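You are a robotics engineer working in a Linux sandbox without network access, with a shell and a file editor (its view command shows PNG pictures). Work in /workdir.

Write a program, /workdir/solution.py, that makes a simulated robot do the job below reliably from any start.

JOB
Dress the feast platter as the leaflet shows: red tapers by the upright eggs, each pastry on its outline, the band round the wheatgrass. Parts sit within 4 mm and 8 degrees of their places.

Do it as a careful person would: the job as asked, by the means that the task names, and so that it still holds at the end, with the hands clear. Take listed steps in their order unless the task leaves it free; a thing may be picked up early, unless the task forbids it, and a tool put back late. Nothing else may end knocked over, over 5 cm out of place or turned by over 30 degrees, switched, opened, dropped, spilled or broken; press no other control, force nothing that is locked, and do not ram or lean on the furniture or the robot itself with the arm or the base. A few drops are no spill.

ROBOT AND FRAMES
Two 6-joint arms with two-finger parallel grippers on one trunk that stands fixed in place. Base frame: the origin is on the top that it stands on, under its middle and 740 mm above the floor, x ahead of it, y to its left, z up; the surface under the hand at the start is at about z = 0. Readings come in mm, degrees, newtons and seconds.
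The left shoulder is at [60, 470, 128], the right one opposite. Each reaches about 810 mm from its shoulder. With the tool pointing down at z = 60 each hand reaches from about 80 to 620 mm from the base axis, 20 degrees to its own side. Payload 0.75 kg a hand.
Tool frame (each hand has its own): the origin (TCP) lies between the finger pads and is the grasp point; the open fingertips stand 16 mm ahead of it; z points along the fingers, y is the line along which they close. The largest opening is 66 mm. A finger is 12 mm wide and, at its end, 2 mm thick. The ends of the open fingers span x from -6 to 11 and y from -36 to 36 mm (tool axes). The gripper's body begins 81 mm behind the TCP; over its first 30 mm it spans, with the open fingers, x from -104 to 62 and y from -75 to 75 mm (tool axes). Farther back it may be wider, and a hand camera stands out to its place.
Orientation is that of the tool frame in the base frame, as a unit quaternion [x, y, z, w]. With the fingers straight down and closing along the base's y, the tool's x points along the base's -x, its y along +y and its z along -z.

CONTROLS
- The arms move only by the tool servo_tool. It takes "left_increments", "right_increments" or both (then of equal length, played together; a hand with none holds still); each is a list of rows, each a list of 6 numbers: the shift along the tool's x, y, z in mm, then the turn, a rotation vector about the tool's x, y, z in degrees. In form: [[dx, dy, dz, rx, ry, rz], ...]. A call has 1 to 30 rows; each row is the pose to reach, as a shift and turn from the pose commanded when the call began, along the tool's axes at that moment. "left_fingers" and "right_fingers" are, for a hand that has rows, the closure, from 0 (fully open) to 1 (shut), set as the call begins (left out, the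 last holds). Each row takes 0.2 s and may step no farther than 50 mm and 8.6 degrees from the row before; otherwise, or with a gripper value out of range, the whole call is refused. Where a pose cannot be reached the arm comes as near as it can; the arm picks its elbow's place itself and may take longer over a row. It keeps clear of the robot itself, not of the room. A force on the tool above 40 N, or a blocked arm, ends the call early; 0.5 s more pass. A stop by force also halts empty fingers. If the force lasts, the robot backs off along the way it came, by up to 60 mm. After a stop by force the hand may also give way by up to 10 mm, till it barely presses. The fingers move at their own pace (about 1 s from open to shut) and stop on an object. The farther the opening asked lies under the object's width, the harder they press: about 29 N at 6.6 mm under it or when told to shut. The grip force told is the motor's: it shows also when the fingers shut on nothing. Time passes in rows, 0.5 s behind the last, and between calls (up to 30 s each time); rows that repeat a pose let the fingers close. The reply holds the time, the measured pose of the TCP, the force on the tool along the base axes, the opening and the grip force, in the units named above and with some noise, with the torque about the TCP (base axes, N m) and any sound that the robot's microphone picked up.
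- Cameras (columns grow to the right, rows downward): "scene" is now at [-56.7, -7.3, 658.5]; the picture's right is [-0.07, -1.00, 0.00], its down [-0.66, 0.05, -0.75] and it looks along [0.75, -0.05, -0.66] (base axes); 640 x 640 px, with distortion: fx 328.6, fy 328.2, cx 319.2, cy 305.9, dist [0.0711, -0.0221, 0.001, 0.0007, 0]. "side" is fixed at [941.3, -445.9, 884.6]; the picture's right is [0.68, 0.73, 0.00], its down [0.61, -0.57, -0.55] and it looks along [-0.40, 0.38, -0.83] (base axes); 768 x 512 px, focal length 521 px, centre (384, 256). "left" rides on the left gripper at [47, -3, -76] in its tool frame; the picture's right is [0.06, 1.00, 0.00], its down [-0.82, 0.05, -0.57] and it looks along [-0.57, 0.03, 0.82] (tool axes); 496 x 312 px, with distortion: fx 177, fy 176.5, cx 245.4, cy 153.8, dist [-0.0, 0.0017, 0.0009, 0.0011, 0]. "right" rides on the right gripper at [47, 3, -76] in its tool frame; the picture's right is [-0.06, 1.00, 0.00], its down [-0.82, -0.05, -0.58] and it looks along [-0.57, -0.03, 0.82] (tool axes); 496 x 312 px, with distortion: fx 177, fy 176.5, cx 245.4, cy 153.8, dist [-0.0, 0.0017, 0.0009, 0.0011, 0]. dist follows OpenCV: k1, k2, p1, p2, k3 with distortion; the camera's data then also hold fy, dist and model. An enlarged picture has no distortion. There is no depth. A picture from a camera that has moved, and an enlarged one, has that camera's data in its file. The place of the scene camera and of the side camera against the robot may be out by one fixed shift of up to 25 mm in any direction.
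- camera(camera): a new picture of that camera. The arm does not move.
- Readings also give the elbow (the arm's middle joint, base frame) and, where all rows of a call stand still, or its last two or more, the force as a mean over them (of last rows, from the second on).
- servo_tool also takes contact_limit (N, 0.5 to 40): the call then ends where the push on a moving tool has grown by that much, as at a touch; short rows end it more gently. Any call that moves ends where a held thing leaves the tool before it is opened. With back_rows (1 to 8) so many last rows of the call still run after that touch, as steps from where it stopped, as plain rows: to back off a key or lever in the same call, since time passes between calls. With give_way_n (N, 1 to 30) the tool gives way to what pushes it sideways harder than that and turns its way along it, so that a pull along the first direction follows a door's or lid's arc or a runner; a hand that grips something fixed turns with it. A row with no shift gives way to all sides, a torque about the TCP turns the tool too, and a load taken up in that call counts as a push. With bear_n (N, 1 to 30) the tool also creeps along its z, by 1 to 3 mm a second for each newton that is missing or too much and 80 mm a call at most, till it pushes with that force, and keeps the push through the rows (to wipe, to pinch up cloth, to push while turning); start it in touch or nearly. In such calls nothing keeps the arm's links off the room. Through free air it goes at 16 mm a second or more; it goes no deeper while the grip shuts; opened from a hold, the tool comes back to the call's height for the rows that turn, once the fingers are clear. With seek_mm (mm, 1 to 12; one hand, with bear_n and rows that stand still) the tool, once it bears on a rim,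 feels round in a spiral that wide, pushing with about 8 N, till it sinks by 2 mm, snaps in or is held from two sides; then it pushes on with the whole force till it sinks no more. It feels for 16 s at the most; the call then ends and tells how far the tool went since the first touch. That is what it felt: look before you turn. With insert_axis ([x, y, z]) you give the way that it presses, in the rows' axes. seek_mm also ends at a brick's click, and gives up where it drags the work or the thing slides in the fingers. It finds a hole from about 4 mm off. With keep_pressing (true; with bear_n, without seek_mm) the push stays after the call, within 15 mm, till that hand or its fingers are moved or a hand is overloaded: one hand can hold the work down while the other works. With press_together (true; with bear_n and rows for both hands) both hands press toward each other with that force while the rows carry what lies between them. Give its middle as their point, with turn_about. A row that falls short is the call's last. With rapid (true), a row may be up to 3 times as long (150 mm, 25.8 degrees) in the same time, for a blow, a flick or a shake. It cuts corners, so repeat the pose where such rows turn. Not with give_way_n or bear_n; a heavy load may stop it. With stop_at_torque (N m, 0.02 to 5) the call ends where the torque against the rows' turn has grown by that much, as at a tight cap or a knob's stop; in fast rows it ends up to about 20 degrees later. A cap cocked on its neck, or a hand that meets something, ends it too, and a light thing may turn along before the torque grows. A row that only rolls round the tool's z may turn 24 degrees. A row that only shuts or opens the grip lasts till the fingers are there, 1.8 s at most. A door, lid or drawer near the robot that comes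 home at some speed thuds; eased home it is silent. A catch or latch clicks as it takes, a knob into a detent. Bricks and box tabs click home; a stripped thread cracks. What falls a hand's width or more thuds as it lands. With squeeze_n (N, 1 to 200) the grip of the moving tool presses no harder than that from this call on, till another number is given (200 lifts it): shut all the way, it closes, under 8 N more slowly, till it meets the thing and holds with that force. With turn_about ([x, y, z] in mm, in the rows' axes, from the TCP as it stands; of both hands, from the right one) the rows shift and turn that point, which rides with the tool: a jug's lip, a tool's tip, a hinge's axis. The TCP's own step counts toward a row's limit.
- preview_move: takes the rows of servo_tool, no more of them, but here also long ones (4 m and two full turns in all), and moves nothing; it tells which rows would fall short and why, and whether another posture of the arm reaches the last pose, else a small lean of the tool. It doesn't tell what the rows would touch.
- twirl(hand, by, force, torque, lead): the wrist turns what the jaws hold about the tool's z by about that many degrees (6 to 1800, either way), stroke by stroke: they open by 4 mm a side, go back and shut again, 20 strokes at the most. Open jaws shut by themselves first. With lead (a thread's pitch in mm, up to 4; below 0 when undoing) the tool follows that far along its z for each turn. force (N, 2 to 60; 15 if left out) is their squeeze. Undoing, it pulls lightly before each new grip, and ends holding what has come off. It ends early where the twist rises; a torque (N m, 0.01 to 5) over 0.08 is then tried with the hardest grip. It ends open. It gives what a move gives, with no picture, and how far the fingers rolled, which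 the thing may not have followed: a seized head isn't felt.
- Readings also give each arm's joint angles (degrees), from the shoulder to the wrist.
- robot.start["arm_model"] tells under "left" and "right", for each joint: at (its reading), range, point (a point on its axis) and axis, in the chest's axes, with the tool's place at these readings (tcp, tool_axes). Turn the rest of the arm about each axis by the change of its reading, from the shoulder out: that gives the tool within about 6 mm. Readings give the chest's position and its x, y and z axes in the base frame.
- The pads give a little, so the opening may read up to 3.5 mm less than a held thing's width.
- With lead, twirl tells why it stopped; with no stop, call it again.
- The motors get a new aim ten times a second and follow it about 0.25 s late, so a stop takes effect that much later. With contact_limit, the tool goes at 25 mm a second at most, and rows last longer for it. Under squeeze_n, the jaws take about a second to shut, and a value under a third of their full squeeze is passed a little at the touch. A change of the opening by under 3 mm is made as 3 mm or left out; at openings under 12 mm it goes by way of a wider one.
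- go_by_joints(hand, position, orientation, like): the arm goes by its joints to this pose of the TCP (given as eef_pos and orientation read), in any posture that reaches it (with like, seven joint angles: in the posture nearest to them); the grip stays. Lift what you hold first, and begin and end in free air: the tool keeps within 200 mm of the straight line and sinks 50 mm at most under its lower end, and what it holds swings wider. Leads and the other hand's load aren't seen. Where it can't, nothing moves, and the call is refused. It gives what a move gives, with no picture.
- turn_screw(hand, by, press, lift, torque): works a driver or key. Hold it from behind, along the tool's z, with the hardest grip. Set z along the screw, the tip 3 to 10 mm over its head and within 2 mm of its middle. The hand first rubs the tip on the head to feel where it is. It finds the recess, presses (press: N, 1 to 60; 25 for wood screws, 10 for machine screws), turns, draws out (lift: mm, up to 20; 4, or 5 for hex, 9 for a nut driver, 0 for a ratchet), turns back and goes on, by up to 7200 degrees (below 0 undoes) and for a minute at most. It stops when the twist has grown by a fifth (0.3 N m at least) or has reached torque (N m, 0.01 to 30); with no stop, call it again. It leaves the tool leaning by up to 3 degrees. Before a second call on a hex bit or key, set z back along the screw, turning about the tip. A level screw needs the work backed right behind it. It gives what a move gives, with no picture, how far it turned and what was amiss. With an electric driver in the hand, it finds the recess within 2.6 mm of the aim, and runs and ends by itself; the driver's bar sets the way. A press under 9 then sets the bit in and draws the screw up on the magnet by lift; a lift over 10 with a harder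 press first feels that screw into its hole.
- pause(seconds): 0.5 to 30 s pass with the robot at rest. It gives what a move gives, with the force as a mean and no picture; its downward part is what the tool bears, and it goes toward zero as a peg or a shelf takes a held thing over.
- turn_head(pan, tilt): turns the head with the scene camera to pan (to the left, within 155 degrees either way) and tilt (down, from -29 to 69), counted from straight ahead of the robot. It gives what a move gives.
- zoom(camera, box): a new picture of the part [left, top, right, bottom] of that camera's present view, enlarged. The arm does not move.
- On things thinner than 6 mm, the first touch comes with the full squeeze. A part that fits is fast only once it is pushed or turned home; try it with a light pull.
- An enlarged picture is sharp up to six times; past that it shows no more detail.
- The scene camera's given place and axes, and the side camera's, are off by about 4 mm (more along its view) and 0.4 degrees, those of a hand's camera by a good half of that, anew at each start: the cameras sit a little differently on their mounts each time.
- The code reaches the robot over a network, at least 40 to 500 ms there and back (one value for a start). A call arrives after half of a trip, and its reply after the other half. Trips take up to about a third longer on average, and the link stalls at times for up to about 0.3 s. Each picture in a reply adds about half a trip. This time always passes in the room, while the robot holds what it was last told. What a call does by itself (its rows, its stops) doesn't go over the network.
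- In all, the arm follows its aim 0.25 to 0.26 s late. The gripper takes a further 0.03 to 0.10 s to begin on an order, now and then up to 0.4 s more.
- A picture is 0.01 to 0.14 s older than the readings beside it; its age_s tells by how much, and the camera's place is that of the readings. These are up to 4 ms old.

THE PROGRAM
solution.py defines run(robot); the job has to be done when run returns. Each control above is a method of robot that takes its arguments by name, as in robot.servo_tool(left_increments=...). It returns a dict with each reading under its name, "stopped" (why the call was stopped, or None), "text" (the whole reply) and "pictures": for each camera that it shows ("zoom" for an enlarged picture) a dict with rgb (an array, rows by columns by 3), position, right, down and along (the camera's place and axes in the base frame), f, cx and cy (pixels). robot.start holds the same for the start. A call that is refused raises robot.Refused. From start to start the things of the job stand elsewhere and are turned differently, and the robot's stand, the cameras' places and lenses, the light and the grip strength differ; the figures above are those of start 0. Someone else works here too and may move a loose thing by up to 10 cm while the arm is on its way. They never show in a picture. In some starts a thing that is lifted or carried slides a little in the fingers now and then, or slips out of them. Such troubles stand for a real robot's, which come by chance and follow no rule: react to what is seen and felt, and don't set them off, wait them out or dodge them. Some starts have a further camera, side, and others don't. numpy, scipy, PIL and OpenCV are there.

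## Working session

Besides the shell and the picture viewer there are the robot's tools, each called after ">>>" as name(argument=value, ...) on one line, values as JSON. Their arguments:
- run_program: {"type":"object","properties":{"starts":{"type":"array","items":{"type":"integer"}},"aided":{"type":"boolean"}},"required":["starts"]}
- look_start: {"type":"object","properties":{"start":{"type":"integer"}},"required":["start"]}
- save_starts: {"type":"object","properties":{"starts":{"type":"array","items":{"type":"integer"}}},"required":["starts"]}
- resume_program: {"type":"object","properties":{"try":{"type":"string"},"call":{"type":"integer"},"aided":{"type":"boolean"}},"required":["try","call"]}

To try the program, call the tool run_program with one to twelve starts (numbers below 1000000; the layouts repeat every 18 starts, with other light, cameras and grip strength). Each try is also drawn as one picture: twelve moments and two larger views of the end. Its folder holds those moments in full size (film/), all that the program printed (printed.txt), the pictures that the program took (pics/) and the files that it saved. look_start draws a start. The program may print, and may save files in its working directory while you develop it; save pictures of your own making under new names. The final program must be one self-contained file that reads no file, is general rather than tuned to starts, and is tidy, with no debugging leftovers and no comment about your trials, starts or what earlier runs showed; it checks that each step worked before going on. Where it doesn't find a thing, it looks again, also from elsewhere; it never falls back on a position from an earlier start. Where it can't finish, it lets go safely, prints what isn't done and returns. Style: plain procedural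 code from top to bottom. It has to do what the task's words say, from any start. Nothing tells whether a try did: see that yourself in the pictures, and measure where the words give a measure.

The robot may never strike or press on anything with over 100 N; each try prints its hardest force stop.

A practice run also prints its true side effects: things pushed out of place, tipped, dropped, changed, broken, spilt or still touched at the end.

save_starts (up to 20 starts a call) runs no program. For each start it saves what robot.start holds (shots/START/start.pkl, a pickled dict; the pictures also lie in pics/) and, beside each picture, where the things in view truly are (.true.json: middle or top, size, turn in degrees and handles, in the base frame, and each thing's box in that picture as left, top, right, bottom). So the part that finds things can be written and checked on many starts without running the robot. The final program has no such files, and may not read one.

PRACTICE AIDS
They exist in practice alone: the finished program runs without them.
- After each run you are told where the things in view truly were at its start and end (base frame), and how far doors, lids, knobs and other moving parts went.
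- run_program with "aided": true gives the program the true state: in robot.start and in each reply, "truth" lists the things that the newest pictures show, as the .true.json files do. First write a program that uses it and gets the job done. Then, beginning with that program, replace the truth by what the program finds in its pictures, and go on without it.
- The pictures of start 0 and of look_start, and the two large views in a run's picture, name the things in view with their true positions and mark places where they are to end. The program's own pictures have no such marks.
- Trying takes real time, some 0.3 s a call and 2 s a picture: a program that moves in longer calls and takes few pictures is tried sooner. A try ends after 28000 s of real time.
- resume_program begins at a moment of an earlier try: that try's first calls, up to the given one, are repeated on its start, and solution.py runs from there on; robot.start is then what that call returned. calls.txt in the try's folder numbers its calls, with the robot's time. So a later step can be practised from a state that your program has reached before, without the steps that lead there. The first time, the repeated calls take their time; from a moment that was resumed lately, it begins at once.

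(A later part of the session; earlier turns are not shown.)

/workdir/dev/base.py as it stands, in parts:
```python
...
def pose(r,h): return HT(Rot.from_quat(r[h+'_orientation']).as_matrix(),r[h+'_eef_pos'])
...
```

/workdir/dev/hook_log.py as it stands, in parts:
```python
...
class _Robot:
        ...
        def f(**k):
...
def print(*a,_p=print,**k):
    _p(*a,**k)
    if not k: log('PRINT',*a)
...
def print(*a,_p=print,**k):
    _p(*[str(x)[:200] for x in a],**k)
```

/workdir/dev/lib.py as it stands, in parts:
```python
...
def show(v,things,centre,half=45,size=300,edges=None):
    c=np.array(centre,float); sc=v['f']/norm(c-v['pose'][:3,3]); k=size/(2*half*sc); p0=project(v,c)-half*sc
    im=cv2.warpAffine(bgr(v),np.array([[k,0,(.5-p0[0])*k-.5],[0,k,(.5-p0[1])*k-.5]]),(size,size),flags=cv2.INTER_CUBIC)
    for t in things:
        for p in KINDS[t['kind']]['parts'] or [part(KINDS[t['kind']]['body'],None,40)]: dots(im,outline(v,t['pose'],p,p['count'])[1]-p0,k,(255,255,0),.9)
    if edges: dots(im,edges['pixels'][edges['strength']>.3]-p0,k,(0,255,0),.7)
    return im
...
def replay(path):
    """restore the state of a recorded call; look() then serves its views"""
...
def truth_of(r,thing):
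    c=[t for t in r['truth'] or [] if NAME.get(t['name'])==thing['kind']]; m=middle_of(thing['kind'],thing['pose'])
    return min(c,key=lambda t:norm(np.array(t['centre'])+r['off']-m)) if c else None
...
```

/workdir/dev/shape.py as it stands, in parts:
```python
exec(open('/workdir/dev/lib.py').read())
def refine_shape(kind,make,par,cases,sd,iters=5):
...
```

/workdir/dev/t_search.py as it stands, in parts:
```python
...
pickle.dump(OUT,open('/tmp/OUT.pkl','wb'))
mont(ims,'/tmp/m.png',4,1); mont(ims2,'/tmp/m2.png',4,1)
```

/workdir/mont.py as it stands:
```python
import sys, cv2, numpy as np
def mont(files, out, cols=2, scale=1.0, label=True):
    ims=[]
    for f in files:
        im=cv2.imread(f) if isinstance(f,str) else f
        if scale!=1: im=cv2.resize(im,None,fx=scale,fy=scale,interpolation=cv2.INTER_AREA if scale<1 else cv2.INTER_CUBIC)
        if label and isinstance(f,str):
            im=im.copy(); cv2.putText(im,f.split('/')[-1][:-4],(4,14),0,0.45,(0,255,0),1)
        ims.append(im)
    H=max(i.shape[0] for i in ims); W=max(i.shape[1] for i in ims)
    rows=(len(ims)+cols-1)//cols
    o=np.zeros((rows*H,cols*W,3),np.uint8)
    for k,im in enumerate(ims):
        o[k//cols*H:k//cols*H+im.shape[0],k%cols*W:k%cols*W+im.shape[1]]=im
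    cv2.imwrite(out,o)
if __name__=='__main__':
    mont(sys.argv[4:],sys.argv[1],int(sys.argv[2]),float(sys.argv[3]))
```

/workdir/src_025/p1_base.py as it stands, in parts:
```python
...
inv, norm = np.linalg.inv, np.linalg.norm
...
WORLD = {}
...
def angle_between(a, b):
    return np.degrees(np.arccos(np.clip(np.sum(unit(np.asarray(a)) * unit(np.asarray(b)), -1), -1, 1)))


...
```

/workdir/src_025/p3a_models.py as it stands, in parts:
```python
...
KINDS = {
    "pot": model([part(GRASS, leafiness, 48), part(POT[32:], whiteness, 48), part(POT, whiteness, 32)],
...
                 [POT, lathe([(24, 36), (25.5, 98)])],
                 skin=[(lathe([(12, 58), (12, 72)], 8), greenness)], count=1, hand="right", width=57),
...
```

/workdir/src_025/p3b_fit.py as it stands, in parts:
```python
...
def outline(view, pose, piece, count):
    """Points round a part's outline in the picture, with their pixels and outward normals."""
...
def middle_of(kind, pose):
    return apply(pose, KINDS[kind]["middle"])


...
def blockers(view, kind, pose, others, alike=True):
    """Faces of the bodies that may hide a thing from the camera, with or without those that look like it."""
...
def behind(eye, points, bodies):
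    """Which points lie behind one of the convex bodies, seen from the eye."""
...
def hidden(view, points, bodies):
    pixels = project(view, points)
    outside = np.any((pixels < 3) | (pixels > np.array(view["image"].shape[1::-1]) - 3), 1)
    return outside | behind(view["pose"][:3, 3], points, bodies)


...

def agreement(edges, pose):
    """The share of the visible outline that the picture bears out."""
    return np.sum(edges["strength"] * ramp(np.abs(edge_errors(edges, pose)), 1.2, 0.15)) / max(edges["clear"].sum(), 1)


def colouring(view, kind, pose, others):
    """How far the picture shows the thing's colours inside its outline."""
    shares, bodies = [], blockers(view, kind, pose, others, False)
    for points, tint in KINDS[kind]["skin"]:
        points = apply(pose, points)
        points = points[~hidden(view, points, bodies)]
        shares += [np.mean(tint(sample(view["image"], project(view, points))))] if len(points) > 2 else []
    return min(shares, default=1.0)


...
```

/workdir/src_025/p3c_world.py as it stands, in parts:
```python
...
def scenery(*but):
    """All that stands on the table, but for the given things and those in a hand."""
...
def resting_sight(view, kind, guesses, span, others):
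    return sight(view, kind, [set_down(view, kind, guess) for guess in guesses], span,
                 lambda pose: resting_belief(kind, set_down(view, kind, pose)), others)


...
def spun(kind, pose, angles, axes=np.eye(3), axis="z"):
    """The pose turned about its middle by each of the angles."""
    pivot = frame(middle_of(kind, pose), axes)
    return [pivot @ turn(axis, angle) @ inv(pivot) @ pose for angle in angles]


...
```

```bash
cd /workdir; sed -n 140,215p src/p3a_models.py; cat > /tmp/i.py <<'E'
exec(open('dev/lib.py').read())
cases=[('025_start360',112),('025_start360',152),('025_start363',192),('025_start363',536),('025_start369',66),('025_start369',91),('025_start369',116),('025_start369',141),('025_start369',169),('025_start370',68),('025_start375',642)]
ims=[]
for run,n in cases:
    fs=[f for f in sorted(glob.glob('runs/%s/rec*_inspect.pkl'%run)) if int(f.split('rec')[1][:4])<=n]
    r=replay(fs[-1]); hand,t=r['args']; v=r['views'][0]; kind,pose=t['kind'],t['pose']; others=scenery(t)
    close=resting_sight(v,kind,spun(kind,pose,(0,-6,6)),9,others); far=resting_sight(t['view'],kind,[close['pose']],9,others)
    tr=truth_of(r,t)
    print(run,n,kind,'close %.2f vis %.2f col %.2f'%(close['agreement'],close['visible'],close['colouring']),'far %.2f col %.2f'%(far['agreement'],far['colouring']),'apart %.1f'%norm(middle_of(kind,close['pose'])-middle_of(kind,far['pose'])),middle_of(kind,pose),tr and np.array(tr['centre'])+r['off'])
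    c=middle_of(kind,pose)
    ims+=[show(v,[close],c,65,230,close['edges']),show(t['view'],[far],c,65,230,far['edges'])]
mont(ims,'/tmp/m.png',6)
E
python3 /tmp/i.py
```

```text
    parts = [part(layered, bakedness, 32), part(apply(attitude, PRISM), creaminess, 32), *layers(attitude)]
    skin = [(box(range(-8, 9, 4), [-height], [17.1]), tint) for height, tint in ((1.7, doughiness), (19.3, bakedness))]
    return fallen_model("pakhlava", attitude, parts, skin, 20.5, [-47])


def upturned_shekerbura(attitude):
    base = apply(attitude, HALF_DISC * 0.95)
    parts = [part(base, creaminess, 48), part(base, lightness, 48)]
    return fallen_model("shekerbura", attitude, parts, [(base * 0.6, doughiness)], 36, [-116, 116])


def placed_balls(kind, pose):
    return np.c_[apply(pose, KINDS[kind]["balls"][:, :3]), KINDS[kind]["balls"][:, 3]]


def taper_model(tint):
    stick = lathe([(5.8, 0), (5.8, 80.2), (3.1, 87.5)], 16)
    return model([part(stick, tint, 48), part(stick[16:], tint, 24)],
                 [beads(box([0], [0], range(4, 90, 6)), 6.7)],
                 skin=[(box([0], [0], range(22, 80, 5)), tint)], count=3, hand="right", width=12)


LATITUDES = np.radians(np.linspace(-90, 90, 21))
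EGG = lathe(zip(20.3 * np.cos(LATITUDES) * (1 - 0.06 * np.sin(LATITUDES)),
                np.maximum(26.3 + 27.6 * np.sin(LATITUDES), 0)), 24)
POT, GRASS = lathe([(23.5, 0), (28.5, 33), (28.5, 35.5)]), lathe([(23.2, 36), (22.5, 89)], 24)
DIAMOND = edge_points(np.array([[33.0, 0, 0], [0, 20, 0], [-33, 0, 0], [0, -20, 0]]), 4.5)[0]
PRISM = np.vstack([[[33, 0, z], [0, 20, z], [-33, 0, z], [0, -20, z]] for z in (0.0, 20.5)])
HALF_DISC = np.array([[35.7 * np.cos(a) - 15, 34.7 * np.sin(a), 0] for a in LATITUDES])
DOME = apply(turn("y", 1.8), np.vstack([HALF_DISC * scale + [x, 0, z]
                                        for scale, x, z in ((1, 0, 12.2), (0.82, -0.8, 17.7), (0.58, -1, 21.2))]))
CRUST = edge_points(HALF_DISC[::2] * 0.92, 4.5)[0]
SHEET = np.array([[x, y, z] for x, z in ((0, 0), (-144, 263), (-149, 261)) for y in (-210, 210)], float)
STAND = edge_points(np.array([[0.0, -210, 2], [0, 210, 2], [-190, 210, 2], [-190, -210, 2]]), 8)
BOARD_TOP, BOARD_HALF = 10.0, np.array([144.0, 119.0])
PLATE = lathe([(161, -FLOOR), (167.7, 12)], 72)
KINDS = {
    "pot": model([part(GRASS, leafiness, 48), part(POT[32:], whiteness, 48), part(POT, whiteness, 32)],
                 [beads(lathe([(19.5, 6), (21, 14), (22.5, 22), (23, 30)], 20), 6),
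                  beads(lathe([(12, z) for z in (44, 55, 66, 77, 88)], 8), 12.5)],
                 [POT, lathe([(24, 36), (25.5, 98)])],
                 skin=[(lathe([(12, 58), (12, 72)], 8), greenness)], count=1, hand="right", width=57),
    "band": model([part(lathe([(28.25, 0), (28.25, 17)]), redness, 64, 1.7),
                   *[part(circle(24.8, z, 32), not_red, 24, 1.7) for z in (0, 17)]],
                  [beads(lathe([(24.8, 4), (24.8, 14)], 30), 4)],
                  skin=[(lathe([(26.5, 5), (26.5, 13)], 16), redness)], count=1, hand="right", width=56.5),
    "red taper": taper_model(redness),
    "yellow taper": taper_model(yellowness),
    "egg": model([part(EGG, redness, 64)], [[[0, 0, 19, 19.5], [0, 0, 25, 21.2], [0, 0, 32, 19.3], [0, 0, 38, 16]]],
                 skin=[(lathe([(12, 26), (10, 38)], 8), redness)], count=3, hand="right", width=42),
    "pakhlava": model([part(PRISM, bakedness, 48), part(PRISM[4:], glaze, 32),
                       part(lathe([(5.2, 21.5), (5.7, 24), (2, 27.5)], 12), paleness, 24)],
                      [beads(np.vstack([DIAMOND * 0.88 + [0, 0, z] for z in (5, 12, 18)]), 2.8), [[0, 0, 16, 12]]],
                      skin=[(DIAMOND * 0.55 + [0, 0, 6], bakedness), (circle(1.5, 24.5, 4), paleness)],
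                      count=6, hand="left", width=34.2),
    "shekerbura": model([herringbone(), part(DOME, creaminess, 48)],
                        [beads(np.vstack([CRUST + [0, 0, 5], CRUST + [0, 0, 12], CRUST * 0.7 + [0, 0, 18]]), 3.4),
                         beads(box([1], [-12, 0, 12], [10]), 11)], [np.vstack([HALF_DISC, DOME])],
                        skin=[(CRUST * 0.6 + [0, 0, 7], doughiness)], count=3, hand="left", width=36),
    "cup": model([], [beads(lathe([(21.5, 6), (21.5, 16.5)], 22), 4)], [lathe([(25, 0), (25, 20)], 12)]),
    "holder": model([], [beads(circle(8, 7.5, 8), 5)], [lathe([(12, 0), (12, 12)], 12)]),
    "ring": model([], [beads(lathe([(20.5, 8), (20.5, 17.5)], 24), 3)], [lathe([(23.5, 0), (23.5, 20)], 12)]),
    "socket": model([], [beads(lathe([(6.5, 7), (6.5, 13)], 8), 3.5)], [lathe([(9.5, 0), (9.5, 16)], 12)]),
    "collar": model([], [beads(circle(26.5, 4, 24), 3.5)], [lathe([(28.5, 0), (28.5, 6.5)], 12)]),
    "platter": model([part(PLATE, copper, 120), part(MARK_POINTS[::2], whiteness, None, 2.5, MARK_NORMALS[::2])],
                     [beads(circle(165, 9.5, 190), 3)], [PLATE * [1, 1, 0]]),
    "board": model([part(box(BOARD_HALF[0] * np.array([-1, 1]), [-BOARD_HALF[1], BOARD_HALF[1]], [BOARD_TOP]),
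                         creaminess, 160, 3)], [np.zeros((0, 4))]),
    "leaflet": model([part(STAND[0][STAND[0][:, 0] < -15], whiteness, None, 3, STAND[1][STAND[0][:, 0] < -15])],
                     [beads(box([-146 * t], range(-195, 200, 26), [263 * t]), 20) for t in np.linspace(0.03, 0.96, 12)],
                     [SHEET]),
    "tea things": model([], [beads(box([-150, -110, -70], range(215, 400, 40), [35]), 45),
                             beads(box([-150], range(250, 400, 30), [80]), 40),
                             beads(box(range(20, 230, 35), range(215, 400, 35), [5]), 32)],
                        [box([-190, -30], [160, 400], [0, 10])]),
}
025_start360 112 red taper close 0.94 vis 0.18 col 1.00 far 1.00 col 1.00 apart 1.0 [ 428.7 -349.4   53.8] [ 440.2 -358.2   55. ]
025_start360 152 yellow taper close 0.87 vis 0.19 col 1.00 far 0.97 col 1.00 apart 0.3 [ 433.2 -279.    53.8] [ 440.2 -283.2   55. ]
025_start363 192 red taper close 0.87 vis 0.15 col 1.00 far 0.97 col 1.00 apart 1.3 [ 444.8 -346.1   53.8] [ 452.9 -352.2   55. ]
025_start363 536 pakhlava close 0.00 vis 1.00 col 0.00 far 0.89 col 0.85 apart 0.3 [382.7 290.3  20.4] [401.9 345.8  24. ]
025_start369 66 pot close 0.21 vis 1.00 col 1.00 far 0.34 col 1.00 apart 0.9 [ 501.  -385.3   59.1] [ 498.1 -384.5   59. ]
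025_start369 91 pot close 0.06 vis 1.00 col 0.43 far 0.34 col 1.00 apart 4.9 [ 518.6 -411.6   37.8] [ 498.1 -384.5   59. ]
025_start369 116 pot close 0.01 vis 1.00 col 0.00 far 0.33 col 1.00 apart 7.9 [ 537.5 -423.1   38.5] [ 498.1 -384.5   59. ]
025_start369 141 pot close 0.12 vis 1.00 col 0.82 far 0.24 col 1.00 apart 7.4 [ 509.2 -404.8   38.7] [ 498.1 -384.5   59. ]
025_start369 169 pot close 0.10 vis 1.00 col 1.00 far 0.24 col 1.00 apart 7.3 [ 522.3 -381.8   39.5] [ 498.1 -384.5   59. ]
025_start370 68 pot close 0.01 vis 1.00 col 0.00 far 0.48 col 1.00 apart 1.6 [ 492.5 -431.1   59.1] [ 521.9 -374.4   59. ]
025_start375 642 shekerbura close 0.00 vis 1.00 col 0.97 far 0.82 col 1.00 apart 0.2 [583.1 348.6  20.9] None
```

View /tmp/m.png

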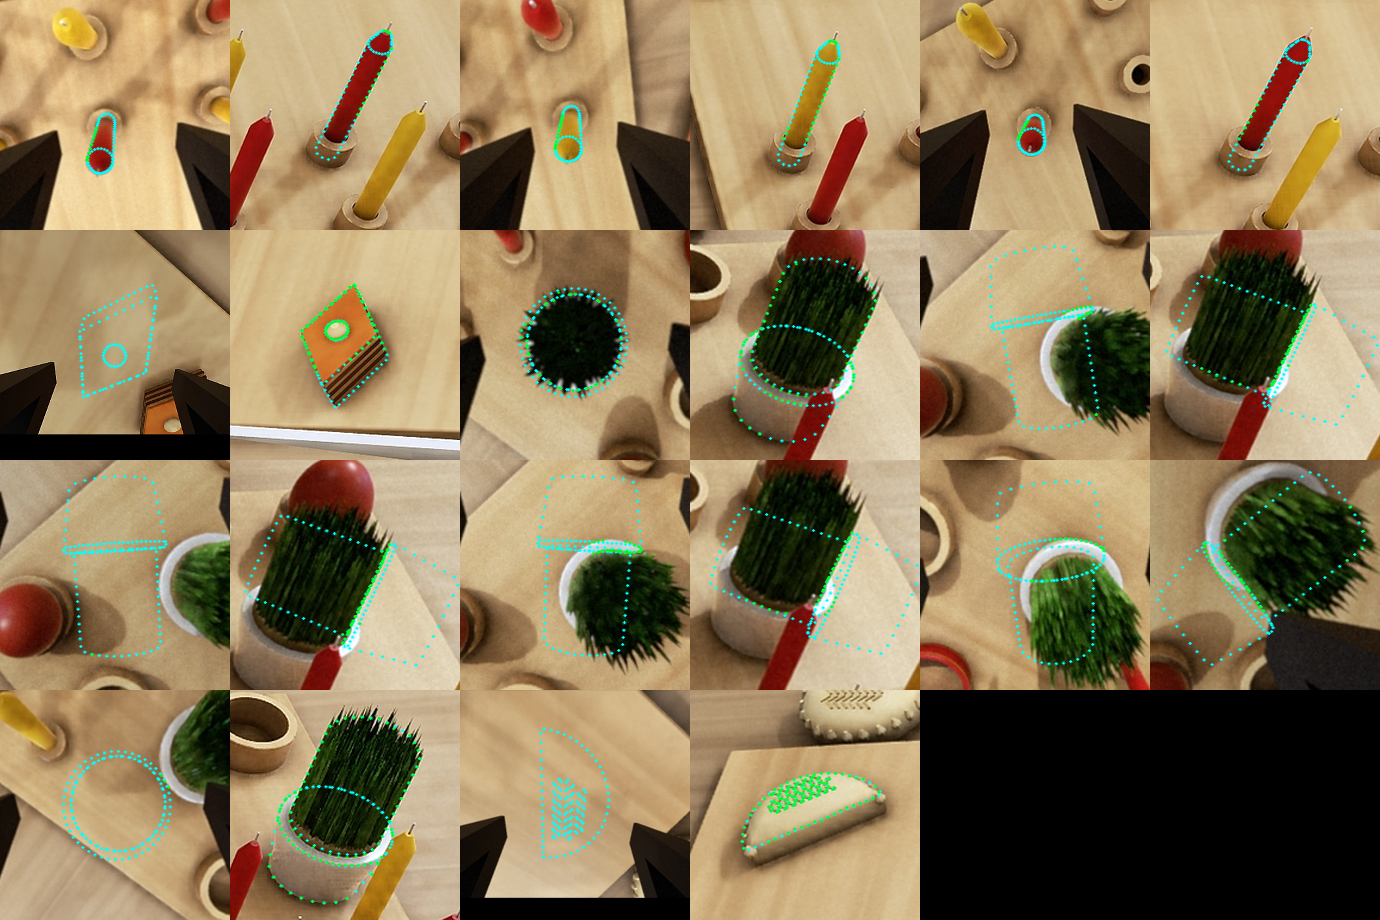

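```bash
cd /workdir; cat > /tmp/i2.py <<'E'
exec(open('dev/lib.py').read())
cases=[('025_start360',112),('025_start360',152),('025_start363',192)]
for run,n in cases:
    fs=[f for f in sorted(glob.glob('runs/%s/rec*_inspect.pkl'%run)) if int(f.split('rec')[1][:4])<=n]
    r=replay(fs[-1]); hand,t=r['args']; v=r['views'][0]; kind,pose=t['kind'],t['pose']; others=scenery(t)
    print(run,n,kind,pose[:3,3],'off',r['off'],'eye',v['pose'][:3,3])
    rim=outline(v,pose,KINDS[kind]['parts'][0],48)[0]
    print(' arms',[behind(v['pose'][:3,3],rim,[b]).mean() for b in v['arms']], hidden(v,rim,[]).mean())
    for o in others:
        b=blockers(dict(v,arms=[]),kind,pose,[o])
        if b and behind(v['pose'][:3,3],rim,b).any(): print('  ',o['kind'],o['pose'][:3,3],behind(v['pose'][:3,3],rim,b).mean())
    print([(o['kind'][:3],o['pose'][:2,3].round().tolist()) for o in WORLD['things']+WORLD['fixed'] if 'taper' in o['kind'] or o['kind']=='holder'])
    print([(x['name'][:3],x['centre']) for x in r['truth'] if 'taper' in x['name']])
E
python3 /tmp/i2.py; cat src/p7_act.py
```

```text
025_start360 112 red taper [ 428.8 -349.3   10. ] off [2.2 1.8 0. ] eye [ 400.3 -343.9  203.1]
 arms [np.float64(0.0), np.float64(0.0)] 0.0
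   red taper [ 441.7 -358.7   10. ] 0.25
[('red', [442.0, -359.0]), ('red', [388.0, -283.0]), ('red', [429.0, -349.0]), ('yel', [440.0, -283.0]), ('yel', [388.0, -358.0]), ('yel', [433.0, -279.0]), ('hol', [388.0, -434.0]), ('hol', [388.0, -359.0]), ('hol', [388.0, -284.0]), ('hol', [441.0, -434.0]), ('hol', [441.0, -359.0]), ('hol', [441.0, -284.0])]
[('red', [385.0, -435.0, 55.0]), ('red', [385.0, -285.0, 55.0]), ('red', [438.0, -360.0, 55.0]), ('yel', [385.0, -360.0, 55.0]), ('yel', [438.0, -435.0, 55.0]), ('yel', [438.0, -285.0, 55.0])]
025_start360 152 yellow taper [ 433.2 -279.1   10. ] off [2.2 1.8 0. ] eye [ 405.4 -273.4  203. ]
 arms [np.float64(0.0), np.float64(0.0)] 0.0
   holder [ 441.  -283.6   10. ] 0.041666666666666664
   yellow taper [ 440.4 -283.    10. ] 0.3958333333333333
[('red', [442.0, -359.0]), ('red', [388.0, -283.0]), ('yel', [440.0, -283.0]), ('yel', [388.0, -358.0]), ('yel', [433.0, -279.0]), ('red', [459.0, -45.0]), ('hol', [388.0, -434.0]), ('hol', [388.0, -359.0]), ('hol', [388.0, -284.0]), ('hol', [441.0, -434.0]), ('hol', [441.0, -359.0]), ('hol', [441.0, -284.0])]
[('red', [458.0, -47.0, 50.0]), ('red', [385.0, -285.0, 55.0]), ('red', [438.0, -360.0, 55.0]), ('yel', [385.0, -360.0, 55.0]), ('yel', [438.0, -435.0, 55.0]), ('yel', [438.0, -285.0, 55.0])]
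025_start363 192 red taper [ 444.7 -346.3   10. ] off [-5.1  6.8  0. ] eye [ 436.  -338.7  207.3]
 arms [np.float64(0.0), np.float64(0.0)] 0.0
   red taper [ 453.3 -351.4   10. ] 0.25
[('red', [452.0, -33.0]), ('red', [453.0, -351.0]), ('red', [445.0, -346.0]), ('yel', [399.0, -350.0]), ('yel', [484.0, -90.0]), ('yel', [451.0, -426.0]), ('hol', [399.0, -426.0]), ('hol', [400.0, -351.0]), ('hol', [400.0, -276.0]), ('hol', [452.0, -427.0]), ('hol', [453.0, -352.0]), ('hol', [453.0, -277.0])]
[('red', [405.0, -433.0, 55.0]), ('red', [458.0, -41.0, 50.0]), ('red', [458.0, -359.0, 55.0]), ('yel', [405.0, -358.0, 55.0]), ('yel', [458.0, -434.0, 55.0]), ('yel', [490.0, -96.0, 50.0])]


# ---------------------------------------------------------------- taking and putting down

def holding(hand):
    return ARM[hand]["gap"] > KINDS[ARM[hand]["held"]["kind"]]["width"] - 8


def glide(robot, goals, pace=10, free=True):
    """Move one or both hands in a straight line."""
    stopped = drive(robot, {hand: line(hand, tool(hand), goal, pace) for hand, goal in goals.items()}, free)
    if stopped:
        raise Trouble(f"a move was stopped: {stopped}")


def planned(hand, thing, slots):
    """The next move with the thing: towards one of the slots or, with none given, to a free spot."""
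    kind, spots = thing["kind"], free_spots(hand, thing["kind"], obstacles(thing))
    goals = [WORLD["platter"] @ slot for slot in slots] or spots
    move = plan_move(hand, thing, tumbling_poses(kind, goals) if kind in FALLEN else goals)
    if move is None and ARM[hand]["held"] is thing:
        move = plan_move(hand, thing, [shift(z=5) @ spot for spot in spots])
    elif move is None:
        move = plan_twist(hand, thing)
    if move is None:
        raise Trouble(f"no way was found to move the {kind}")
    return move


def check_held(robot, hand, measure=True):
    """Whether the thing is held as it was; trouble where it is gone."""
    if not holding(hand):
        raise Trouble(f"the {ARM[hand]['held']['kind']} is not in the hand")
    return not has_slid(robot, hand, measure)


def descend(robot, hand, pose, rise):
    """Bring the empty hand down to the pose from that far above it."""
    for height, tolerance in ((max(22, rise - 55), 1.5), (0, 1.0)):
        glide(robot, {hand: shift(z=height) @ pose})
        if norm(settle(robot, hand, shift(z=height) @ pose, PAD, tolerance, 1.3 * tolerance)) > 4.5:
            raise Trouble(f"the {hand} hand did not get to its place")


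def twist(robot, hand, thing, move):
    """Turn a pastry without lifting it; the next look tells how it lies then."""
    descend(robot, hand, move["take"], 35)
    forget(thing)
    fingers(robot, {hand: 0}, 3, rows=8)
    steps = zip(move["path"], move["path"][1:])
    drive(robot, {hand: [q for start, end in steps for q in line(hand, start, end, 4, 4)]}, free=False)
    fingers(robot, {hand: move["opening"]}, rows=7)
    glide(robot, {hand: within_reach(hand, shift(z=35) @ tool(hand))}, free=False)
    anchor(robot, hand)


def take(robot, hand, thing, move):
    """Grip the thing from above it and lift it."""
    kind, way = thing["kind"], HANDLING[thing["kind"]]
    descend(robot, hand, move["take"], way["rise"])
    fingers(robot, {hand: 0}, way["squeeze"], rows=8)
    off_centre = apply(inv(tool(hand)) @ move["take"], PAD)[1]
    thing["in_hand"], ARM[hand]["held"] = shift(y=-off_centre) @ inv(tool(hand)) @ thing["pose"], thing
    if not holding(hand):
        raise Trouble(f"the fingers missed the {kind}")
    glide(robot, {hand: shift(z=way["carry"]) @ move["take"]}, 8)
    check_held(robot, hand)


def lower(robot, hand, goal, height, expected):
    """Bring the held thing to a height over the goal; returns whether it got there unmoved in the fingers."""
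    thing = ARM[hand]["held"]
    sideways, tries = (1.3, 6) if height > 5 else (2.0, 3)
    target = shift(z=height) @ twin(thing["kind"], goal, thing["pose"]) @ inv(thing["in_hand"])
    change = to_row(inv(shift(z=height) @ expected) @ target)
    if norm(change[:3]) > 9 or norm(change[3:]) > 9 or joint_margin(hand, joints_for(hand, target)) < -4:
        return False
    glide(robot, {hand: target}, 7)
    off = settle(robot, hand, target, thing["in_hand"][:3, 3], 0.6 * sideways, 1.6, tries)
    return check_held(robot, hand, False) and norm(off[:2]) < sideways and -3 < off[2] < (4.5 if height < 5 else 3)


def put(robot, hand, slots):
    """Put the held thing in one of the slots, or on a free spot from where it can be taken better."""
    thing = ARM[hand]["held"]
    way = HANDLING[thing["kind"]]
    for _ in range(4):
        move, before = planned(hand, thing, slots), WORLD["platter"]
        travel(robot, hand, shift(z=way["carry"]) @ move["put"])
        find_platter(robot)
        goal = WORLD["platter"] @ inv(before) @ move["goal"] if on_platter(move["goal"]) else move["goal"]
        check_held(robot, hand)
        if all(lower(robot, hand, goal, height, move["put"]) for height in way["stops"]):
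            break
    else:
        raise Trouble(f"the {thing['kind']} could not be lined up")
    fingers(robot, {hand: max(move["release"], ARM[hand]["gap"] + 6)})
    thing["pose"], ARM[hand]["held"] = resting(thing["kind"], thing["pose"]), None
    if thing["kind"] in FALLEN:
        forget(thing)
        glide(robot, {hand: within_reach(hand, tool(hand) @ shift(z=-35))}, 5)
    glide(robot, {hand: within_reach(hand, shift(z=way["rise"]) @ tool(hand))})


# ---------------------------------------------------------------- turning the platter

RIM_OPENING, RIM_BACK = 16, shift(z=-28)
RIM_WAYS = list(itertools.product(range(0, 360, 8), (0, 7, 14), (-90, 90)))
RIM_GRIPS = np.array([turn("z", angle) @ shift(165.3, 0, 8) @ turn("y", lean) @ grip((0, 0, 0), yaw)
                      for angle, lean, yaw in RIM_WAYS])


def rim_holds(hand, poses):
    """Where this hand can pinch the rim and follow it through the platter's poses: cost, bearing and grip."""
    things = [thing for thing in scenery() if thing["kind"] != "platter"]
    scenes = [np.vstack([placed_balls(thing["kind"], pose @ inv(poses[0]) @ thing["pose"] if on_platter(thing["pose"])
                                      else thing["pose"]) for thing in things]) for pose in poses]
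    tools = poses[:, None] @ RIM_GRIPS
    q = joints_for(hand, tools)
    margin = np.minimum(joint_margin(hand, q), joint_margin(hand, joints_for(hand, tools @ RIM_BACK)))
    holds, whims = [], whim(len(RIM_GRIPS)) / 2
    for k in np.nonzero((margin.min(0) > 1) & (np.abs(np.diff(q, axis=0)).max((0, 2)) < 40))[0]:
        room, height = np.min([hand_room(pose, RIM_OPENING, balls) for pose, balls in zip(tools[:, k], scenes)], 0)
        if room > 4 and height > 2 and min(arm_room(hand, *step) for step in zip(q[:, k], scenes)) > 8:
            cost = ramp(room, 12, 4) + ramp(margin[:, k].min(), 10, 0) + RIM_WAYS[k][1] / 20 + whims[k]
            holds.append((cost, RIM_WAYS[k][0], RIM_GRIPS[k]))
    return holds


def turned(angle, shares):
    """The platter's poses as it is turned and, where the way is free, eased back towards its own spot."""
    way = WORLD["home"][:3, 3] - WORLD["platter"][:3, 3]
    way *= min(1, 30 / max(norm(way), 1))
    for thing in WORLD["things"]:
        balls = placed_balls(thing["kind"], thing["pose"])
        if not on_platter(thing["pose"]) and np.min(
                norm((balls[:, :3] - WORLD["platter"][:3, 3] - way)[:, :2], axis=1) - balls[:, 3]) < 172:
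            way *= 0
    return frame(np.outer(shares, way)) @ WORLD["platter"] @ turn("z", angle * shares)


def plan_stroke(angle):
    """The first of as few equal strokes as will turn the platter by the angle, and each hand's grip for it."""
    for count in range(1 + int(abs(angle) // 95), 12):
        poses = turned(angle / count, np.linspace(0, 1, 9))
        pairs = [(left[0] + right[0] + ramp((right[1] - left[1]) % 360, 140, 95), left[2], right[2])
                 for left, right in itertools.product(*[rim_holds(hand, poses) for hand in HANDS])
                 if 95 < (right[1] - left[1]) % 360 < 220]
        if pairs:
            return angle / count, dict(zip(HANDS, min(pairs, key=lambda pair: pair[0])[1:]))
    raise Trouble("the platter's rim cannot be held")


def stroke(robot, angle, grips):
    """Pinch the rim with both hands, turn the platter about its middle and let go."""
    before = WORLD["platter"]
    for hand in HANDS if angle > 0 else HANDS[::-1]:
        travel(robot, hand, before @ grips[hand] @ RIM_BACK, RIM_OPENING)
    find_platter(robot)
    start = WORLD["platter"]
    if norm(to_row(inv(before) @ start)) > 4:
        return 0.0
    glide(robot, {hand: start @ grips[hand] for hand in HANDS}, 7)
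    if max(norm(settle(robot, hand, start @ grips[hand], PAD, 1.2, 1.5)) for hand in HANDS) > 5:
        raise Trouble("a hand did not get to the platter's rim")
    fingers(robot, dict.fromkeys(HANDS, 0), 15)
    if not all(3 < ARM[hand]["gap"] < 11 for hand in HANDS):
        raise Trouble("a hand missed the platter's rim")
    shares = np.linspace(0, 1, 5 + int(abs(angle) / 3))[1:]
    poses = turned(angle, shares - 0.12 * np.sin(2 * np.pi * shares))
    stopped = drive(robot, {hand: list(joints_for(hand, poses @ grips[hand])) for hand in HANDS}, free=False)
    now, then = (np.array([apply(hold(hand), PAD) for hand in HANDS]) for hold in (tool, grips.get))
    pose = turn("z", heading(now[1] - now[0]) - heading(then[1] - then[0]))
    move_platter(shift(*(now.mean(0) - apply(pose, then.mean(0)))[:2], FLOOR) @ pose)
    fingers(robot, dict.fromkeys(HANDS, RIM_OPENING))
    glide(robot, {hand: tool(hand) @ RIM_BACK for hand in HANDS}, free=not stopped)
    for hand in HANDS if stopped else ():
        anchor(robot, hand)
    find_platter(robot)
    gained = wrap(heading(WORLD["platter"][:3, 0]) - heading(start[:3, 0]))
    if stopped and gained / angle < 0.3:
        raise Trouble(f"turning the platter was stopped: {stopped}")
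    return gained


def turn_platter(robot, angle):
    for _ in range(7):
        if abs(angle) < 6:
            return
        angle -= stroke(robot, *plan_stroke(angle))
    raise Trouble("the platter did not turn")


# ---------------------------------------------------------------- the job

EASY = 2.6


def slot_costs(hand, slots, angle):
    """How awkward each slot would be with the platter turned by the angle."""
    now = WORLD["platter"]
    move_platter(now @ turn("z", angle))
    balls = obstacles(*[thing for thing in WORLD["things"] if on_platter(thing["pose"]) and not in_place(thing)])
    costs = np.array([ease(hand, kind, WORLD["platter"] @ slot, balls) for kind, slot in slots])
    move_platter(now)
    return costs


def best_turn(hand, slots):
    """The turn that brings the most slots within easy reach for the fewest strokes."""
    def gain(angle):
        costs = slot_costs(hand, slots, angle)
        handy = costs[costs < EASY]
        return np.sum(EASY + 2 - handy) / (1 + abs(angle) / 120) - min(costs.min(), 99) / 100
    return max((angle for angle in range(-170, 181, 10) if abs(angle) > 15), key=gain)


def clear_platter(robot, thing):
    """Take a thing that lies astray on the platter to its place or off the platter, turning it within reach."""
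    kind, hand = thing["kind"], KINDS[thing["kind"]]["hand"]
    lying = [(kind, inv(WORLD["platter"]) @ thing["pose"])]
    if not bring_round(robot, hand, lying, 3):
        slots = open_slots([kind] if kind in next_step() else [])
        handy = [slot for (_, slot), cost in zip(slots, slot_costs(hand, slots, 0)) if cost < EASY]
        transfer(robot, hand, thing, handy)


def bring_round(robot, hand, slots, allowance=0):
    """Turn the platter if none of the slots is handy and one can be made so; returns whether it was turned."""
    now = slot_costs(hand, slots, 0).min()
    angle = best_turn(hand, slots) if now > EASY + allowance else 0
    if angle and slot_costs(hand, slots, angle).min() < now - 0.5:
        turn_platter(robot, angle)
        return True
    return False


def transfer(robot, hand, thing, slots):
    """Look at the thing from close by and, unless it proves to be in place, make the next move with it."""
    above = shift(z=HANDLING[thing["kind"]]["rise"])
    move = planned(hand, thing, slots)
    travel(robot, hand, above @ move["take"], move["opening"])
    inspect(robot, hand, thing)
    if in_place(thing):
        return
    move, thing["seated"] = planned(hand, thing, slots), False
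    travel(robot, hand, above @ move["take"], move["opening"])
    if "put" in move:
        take(robot, hand, thing, move)
        put(robot, hand, slots)
    else:
        twist(robot, hand, thing, move)


def choices_of(kinds):
    """The things that could fill an open slot, each with either hand, easiest first."""
    things = [thing for thing in WORLD["things"] if sort_of(thing["kind"]) in kinds and not in_place(thing)]
    choices = [(min(ease(hand, thing["kind"], thing["pose"], obstacles(thing)), 12) + 3 * thing.get("tries", 0)
                + 20 * (hand != KINDS[kinds[0]]["hand"]) + 30 * (thing["pose"][1, 3] * SIDE[hand] > 120)
                + 4 * (thing["kind"] in FALLEN), hand, thing)
               for thing in things if open_slots([sort_of(thing["kind"])]) for hand in HANDS]
    return [choice[1:] for choice in sorted(choices, key=lambda choice: choice[0])]


def advance(robot, kinds):
    """Put one more thing of these kinds in its place, or turn the platter so that one can be."""
    astray = [thing for thing in WORLD["things"] if on_platter(thing["pose"]) and not in_place(thing)]
    if astray and WORLD["doubt"] < 4:
        clear_platter(robot, astray[0])
        return
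    wanted = open_slots(kinds)[0][0]
    if not choices_of(kinds) and WORLD["doubt"] > 1.5:
        WORLD["mirages"] = [mirage for mirage in WORLD["mirages"] if sort_of(mirage[0]) != wanted]
        look_around(robot, wanted)
    choices = choices_of(kinds)
    if not choices:
        raise Trouble(f"the {wanted} was not found")
    hand, thing = choices[0]
    tries = thing.get("tries", 0)
    things = [other for its_hand, other in choices if its_hand == hand and other.get("tries", 0) <= tries]
    slots = [] if thing["kind"] in FALLEN else open_slots({other["kind"] for other in things})
    if slots:
        if bring_round(robot, hand, slots):
            return
        costs = slot_costs(hand, slots, 0)
        kind = slots[np.argmin(costs)][0]
        thing = next(other for other in things if other["kind"] == kind)
        slots = [slot for (its, slot), cost in zip(slots, costs) if its == kind and cost <= max(EASY, costs.min())]
    thing["tries"] = thing.get("tries", 0) + 1
    if thing["tries"] > 3:
        distrust(thing)
    transfer(robot, hand, thing, slots)
    thing["tries"] = 0


def park(robot):
    for hand in HANDS:
        if norm(tool(hand)[:3, 3] - PARK[hand][:3, 3]) > 40:
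            travel(robot, hand, PARK[hand])


def attempt(robot, action, *arguments):
    """Do something that may fail; returns whether it worked."""
    try:
        action(robot, *arguments)
        return True
    except (Trouble, robot.Refused) as trouble:
        print(f"Trouble: {trouble}")
        return False


def drop_low(robot, hand):
    """Let the held thing go from as low as it can be brought just here."""
    thing = ARM[hand]["held"]
    load, balls, pose = placed_balls(thing["kind"], thing["in_hand"]), obstacles(), tool(hand)
    while room_at(hand, joints_for(hand, shift(z=-2) @ pose), ARM[hand]["gap"], balls, load) > 1 and pose[2, 3] > 0:
        pose = shift(z=-2) @ pose
    glide(robot, {hand: pose})


def withdraw(robot, hand):
    """Open the hand, take it straight up from whatever may lie under it, and park it."""
    if norm(tool(hand)[:3, 3] - PARK[hand][:3, 3]) > 40:
        fingers(robot, {hand: min(66, ARM[hand]["gap"] + 10)})
        for height in (140, 230):
            glide(robot, {hand: lifted(hand, tool(hand), height)})
            if travel(robot, hand, PARK[hand], must=height > 140):
                break
    anchor(robot, hand)


def let_go(robot):
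    """After trouble: set down what is held, open the hands and take them away."""
    for hand in HANDS:
        if ARM[hand]["held"] is not None:
            fingers(robot, {hand: 0})
            if holding(hand):
                attempt(robot, put, hand, [])
        if ARM[hand]["held"] is not None:
            if holding(hand):
                attempt(robot, drop_low, hand)
            forget(ARM[hand]["held"])
            ARM[hand]["held"] = None
        attempt(robot, withdraw, hand)


def prepare(robot):
    park(robot)
    for hand in HANDS:
        anchor(robot, hand)
    if "home" not in WORLD:
        level_world(robot)
        WORLD["home"] = WORLD["platter"]
    find_furniture(robot)
    for hand in HANDS:
        survey(robot, True)
        calibrate(robot, hand)


def off_home():
    return wrap(heading(WORLD["home"][:3, 0]) - heading(WORLD["platter"][:3, 0]))


def work(robot):
    """Look how things stand and do what comes next."""
    park(robot)
    if WORLD["doubt"] > 0:
        attempt(robot, find_furniture)
    survey(robot, WORLD["doubt"] >= 1)
    WORLD["step"] = next_step()
    if WORLD["step"]:
        advance(robot, WORLD["step"])
    elif abs(off_home()) > 6:
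        turn_platter(robot, off_home())
    else:
        WORLD["finished"] = True


def run(robot):
    take_stock(robot)
    if not any(attempt(robot, prepare) for _ in range(3)):
        let_go(robot)
        print("Not done: nothing was put on the platter.")
        return
    fewest = len(open_slots(LOOSE))
    for _ in range(90):
        worked = attempt(robot, work)
        if not worked:
            let_go(robot)
        WORLD["doubt"] = 0 if len(open_slots(LOOSE)) < fewest else WORLD["doubt"] + (0.3 if worked else 1)
        fewest = min(fewest, len(open_slots(LOOSE)))
        if WORLD["finished"] or (WORLD["doubt"] > PATIENCE and not WORLD["step"]):
            break
        if WORLD["doubt"] > PATIENCE:
            WORLD.update(abandoned=WORLD["abandoned"] + [WORLD["step"]], doubt=0)
    attempt(robot, park)
    undone = [f"{len(open_slots([kind]))} x {kind} not in place" for kind in LOOSE if open_slots([kind])]
    undone += ["the platter is not turned back"] * int(abs(off_home()) > 10)
    print("Not done: " + "; ".join(undone) + "." if undone else "The platter is dressed.")
```

```bash
cd /workdir; grep -H "admit pot" runs/0*/log.txt | cut -c1-140 | head -30; cat > /tmp/i3.py <<'E'
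exec(open('dev/lib.py').read())
for run in sorted(glob.glob('runs/019_*')+glob.glob('runs/021_*')+glob.glob('runs/025_*')):
    for f in sorted(glob.glob(run+'/rec*_inspect.pkl'))[:2]:
        try: r=replay(f)
        except Exception as e: print(f,e); continue
        hand,t=r['args']; v=r['views'][0]; kind,pose=t['kind'],t['pose']; others=scenery(t)
        if kind!='pot': continue
        close=resting_sight(v,kind,spun(kind,pose,(0,-6,6)),9,others); far=resting_sight(t['view'],kind,[close['pose']],9,others)
        tr=truth_of(r,t); c=middle_of(kind,close['pose'])
        print(f[5:26],'close %.2f col %.2f'%(close['agreement'],close['colouring']),'far %.2f'%(far['agreement']),'apart %.1f'%norm(c-middle_of(kind,far['pose'])),'angle %.0f'%angle_between(v['pose'][:3,3]-c,[0,0,1]),tr and c-np.array(tr['centre'])-r['off'],tr and tr.get('tilt'))
E
python3 /tmp/i3.py
```

```text
runs/021_start7/log.txt: 166/103  319s  admit pot [ 590.9 -226.7   40.6] yaw -51 tilt 93 a 0.29
runs/025_start369/log.txt: 166/115  285s  admit pot [ 551.4 -421.    43.6] yaw -53 tilt 95 a 0.23
runs/025_start369/log.txt: 182/124  306s  admit pot [ 499.9 -384.8   10.1] yaw -1 tilt 0 a 0.34
019_start1/rec0065_in close 0.31 col 1.00 far 0.48 apart 0.3 angle 3 [ 0.1 -0.2  0.2] 0
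019_start10/rec0065_i close 0.28 col 1.00 far 0.48 apart 1.0 angle 1 [ 2.  -0.1  0.1] 0
019_start12/rec0065_i close 0.37 col 1.00 far 0.44 apart 1.3 angle 6 [ 0.5 -0.2  0.3] 0
019_start13/rec0065_i close 0.25 col 1.00 far 0.36 apart 1.6 angle 3 [-1.2  0.1  0.2] 0
019_start15/rec0065_i close 0.28 col 1.00 far 0.42 apart 0.3 angle 2 [1.6 0.2 0.3] 0
019_start16/rec0065_i close 0.28 col 1.00 far 0.51 apart 0.7 angle 2 [3.6 0.6 0.3] 0
019_start2/rec0065_in close 0.50 col 1.00 far 0.39 apart 1.5 angle 36 [0.2 1.  0.2] 0
019_start4/rec0065_in close 0.33 col 1.00 far 0.44 apart 1.0 angle 3 [-1.3  0.1  0.1] 0
019_start5/rec0065_in close 0.25 col 1.00 far 0.36 apart 0.9 angle 1 [-1.5  0.4  0.3] 0
019_start6/rec0065_in close 0.29 col 1.00 far 0.46 apart 1.2 angle 1 [1.6 0.7 0.2] 0
019_start8/rec0065_in close 0.34 col 0.98 far 0.32 apart 1.0 angle 3 [ 0.3 -0.4  0.1] 0
019_start9/rec0065_in close 0.27 col 1.00 far 0.41 apart 1.1 angle 3 [ 0.9 -0.5  0.2] 0
021_start0/rec0065_in close 0.22 col 1.00 far 0.37 apart 1.3 angle 2 [1.7 0.6 0.3] 0
021_start0/rec0089_in close 0.08 col 0.00 far 0.31 apart 0.8 angle 1 [ 20.4 -12.2 -20.1] 0
021_start11/rec0064_i close 0.35 col 1.00 far 0.44 apart 1.3 angle 5 [-0.8  0.3  0.1] 0
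021_start3/rec0065_in close 0.35 col 1.00 far 0.49 apart 0.4 angle 2 [-0.4  0.1  0.1] 0
021_start7/rec0064_in close 0.35 col 1.00 far 0.45 apart 0.4 angle 4 [0.8 0.1 0.2] 0
021_start7/rec0168_in close 0.00 col 1.00 far 0.53 apart 1.2 angle 34 [606.9 440.5 750.6] 95
025_start360/rec0065_ close 0.32 col 1.00 far 0.45 apart 0.8 angle 2 [0.9 0.2 0.2] 0
025_start361/rec0065_ close 0.31 col 1.00 far 0.42 apart 0.5 angle 1 [ 1.2 -0.3  0.2] 0
025_start363/rec0064_ close 0.31 col 1.00 far 0.49 apart 0.9 angle 1 [0.1 0.6 0.2] 0
025_start367/rec0063_ close 0.32 col 1.00 far 0.41 apart 1.6 angle 2 [ 2.1 -0.3  0. ] 0
025_start369/rec0065_ close 0.21 col 1.00 far 0.34 apart 0.9 angle 1 [ 2.1 -0.6  0.1] 0
025_start369/rec0090_ close 0.06 col 0.43 far 0.34 apart 4.9 angle 1 [ 15.7 -23.  -21. ] 0
025_start370/rec0067_ close 0.01 col 0.00 far 0.48 apart 1.6 angle 1 [-27.9 -55.9   0.1] 0
025_start370/rec0082_ close 0.38 col 1.00 far 0.52 apart 1.4 angle 1 [-2.5 -0.6  0.1] 0
025_start371/rec0064_ close 0.38 col 1.00 far 0.44 apart 0.7 angle 5 [-1.2 -0.4  0.3] 0
025_start373/rec0065_ close 0.33 col 1.00 far 0.37 apart 0.5 angle 2 [1.2 1.1 0.6] 0
025_start374/rec0067_ close 0.43 col 1.00 far 0.50 apart 1.1 angle 2 [1.5 0.6 0.3] 0
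025_start375/rec0065_ close 0.31 col 1.00 far 0.47 apart 1.1 angle 2 [-0.3  0.7  0.1] 0
025_start376/rec0065_ close 0.32 col 1.00 far 0.41 apart 0.4 angle 2 [1.  0.1 0.2] 0
```

>>> save_starts(starts=[1000,1001,1002,1003,1004,1005,1006,1007,1008,1009,1010,1011,1012,1013,1014,1015,1016,1017,1018,1019])

```text
shots/1000: start.pkl, pics/000_scene.true.json, pics/000_right.true.json, pics/000_left.true.json, pics/000_side.true.json
shots/1001: start.pkl, pics/000_scene.true.json, pics/000_right.true.json, pics/000_left.true.json, pics/000_side.true.json
shots/1002: start.pkl, pics/000_scene.true.json, pics/000_right.true.json, pics/000_left.true.json, pics/000_side.true.json
shots/1003: start.pkl, pics/000_scene.true.json, pics/000_right.true.json, pics/000_left.true.json, pics/000_side.true.json
shots/1004: start.pkl, pics/000_scene.true.json, pics/000_right.true.json, pics/000_left.true.json, pics/000_side.true.json
shots/1005: start.pkl, pics/000_scene.true.json, pics/000_right.true.json, pics/000_left.true.json, pics/000_side.true.json
shots/1006: start.pkl, pics/000_scene.true.json, pics/000_right.true.json, pics/000_left.true.json, pics/000_side.true.json
shots/1007: start.pkl, pics/000_scene.true.json, pics/000_right.true.json, pics/000_left.true.json, pics/000_side.true.json
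shots/1008: start.pkl, pics/000_scene.true.json, pics/000_right.true.json, pics/000_left.true.json, pics/000_side.true.json
shots/1009: start.pkl, pics/000_scene.true.json, pics/000_right.true.json, pics/000_left.true.json, pics/000_side.true.json
shots/1010: start.pkl, pics/000_scene.true.json, pics/000_right.true.json, pics/000_left.true.json, pics/000_side.true.json
shots/1011: start.pkl, pics/000_scene.true.json, pics/000_right.true.json, pics/000_left.true.json, pics/000_side.true.json
shots/1012: start.pkl, pics/000_scene.true.json, pics/000_right.true.json, pics/000_left.true.json, pics/000_side.true.json
shots/1013: start.pkl, pics/000_scene.true.json, pics/000_right.true.json, pics/000_left.true.json, pics/000_side.true.json
shots/1014: start.pkl, pics/000_scene.true.json, pics/000_right.true.json, pics/000_left.true.json, pics/000_side.true.json
shots/1015: start.pkl, pics/000_scene.true.json, pics/000_right.true.json, pics/000_left.true.json, pics/000_side.true.json
shots/1016: start.pkl, pics/000_scene.true.json, pics/000_right.true.json, pics/000_left.true.json, pics/000_side.true.json
shots/1017: start.pkl, pics/000_scene.true.json, pics/000_right.true.json, pics/000_left.true.json, pics/000_side.true.json
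shots/1018: start.pkl, pics/000_scene.true.json, pics/000_right.true.json, pics/000_left.true.json, pics/000_side.true.json
shots/1019: start.pkl, pics/000_scene.true.json, pics/000_right.true.json, pics/000_left.true.json, pics/000_side.true.json
```

>>> save_starts(starts=[1020,1021,1022,1023,1024,1025,1026,1027,1028,1029,1030,1031,1032,1033,1034,1035,1036,1037,1038,1039])

```text
shots/1020: start.pkl, pics/000_scene.true.json, pics/000_right.true.json, pics/000_left.true.json, pics/000_side.true.json
shots/1021: start.pkl, pics/000_scene.true.json, pics/000_right.true.json, pics/000_left.true.json, pics/000_side.true.json
shots/1022: start.pkl, pics/000_scene.true.json, pics/000_right.true.json, pics/000_left.true.json, pics/000_side.true.json
shots/1023: start.pkl, pics/000_scene.true.json, pics/000_right.true.json, pics/000_left.true.json, pics/000_side.true.json
shots/1024: start.pkl, pics/000_scene.true.json, pics/000_right.true.json, pics/000_left.true.json, pics/000_side.true.json
shots/1025: start.pkl, pics/000_scene.true.json, pics/000_right.true.json, pics/000_left.true.json, pics/000_side.true.json
shots/1026: start.pkl, pics/000_scene.true.json, pics/000_right.true.json, pics/000_left.true.json, pics/000_side.true.json
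shots/1027: start.pkl, pics/000_scene.true.json, pics/000_right.true.json, pics/000_left.true.json, pics/000_side.true.json
shots/1028: start.pkl, pics/000_scene.true.json, pics/000_right.true.json, pics/000_left.true.json, pics/000_side.true.json
shots/1029: start.pkl, pics/000_scene.true.json, pics/000_right.true.json, pics/000_left.true.json, pics/000_side.true.json
shots/1030: start.pkl, pics/000_scene.true.json, pics/000_right.true.json, pics/000_left.true.json, pics/000_side.true.json
shots/1031: start.pkl, pics/000_scene.true.json, pics/000_right.true.json, pics/000_left.true.json, pics/000_side.true.json
shots/1032: start.pkl, pics/000_scene.true.json, pics/000_right.true.json, pics/000_left.true.json, pics/000_side.true.json
shots/1033: start.pkl, pics/000_scene.true.json, pics/000_right.true.json, pics/000_left.true.json, pics/000_side.true.json
shots/1034: start.pkl, pics/000_scene.true.json, pics/000_right.true.json, pics/000_left.true.json, pics/000_side.true.json
shots/1035: start.pkl, pics/000_scene.true.json, pics/000_right.true.json, pics/000_left.true.json, pics/000_side.true.json
shots/1036: start.pkl, pics/000_scene.true.json, pics/000_right.true.json, pics/000_left.true.json, pics/000_side.true.json
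shots/1037: start.pkl, pics/000_scene.true.json, pics/000_right.true.json, pics/000_left.true.json, pics/000_side.true.json
shots/1038: start.pkl, pics/000_scene.true.json, pics/000_right.true.json, pics/000_left.true.json, pics/000_side.true.json
shots/1039: start.pkl, pics/000_scene.true.json, pics/000_right.true.json, pics/000_left.true.json, pics/000_side.true.json
```

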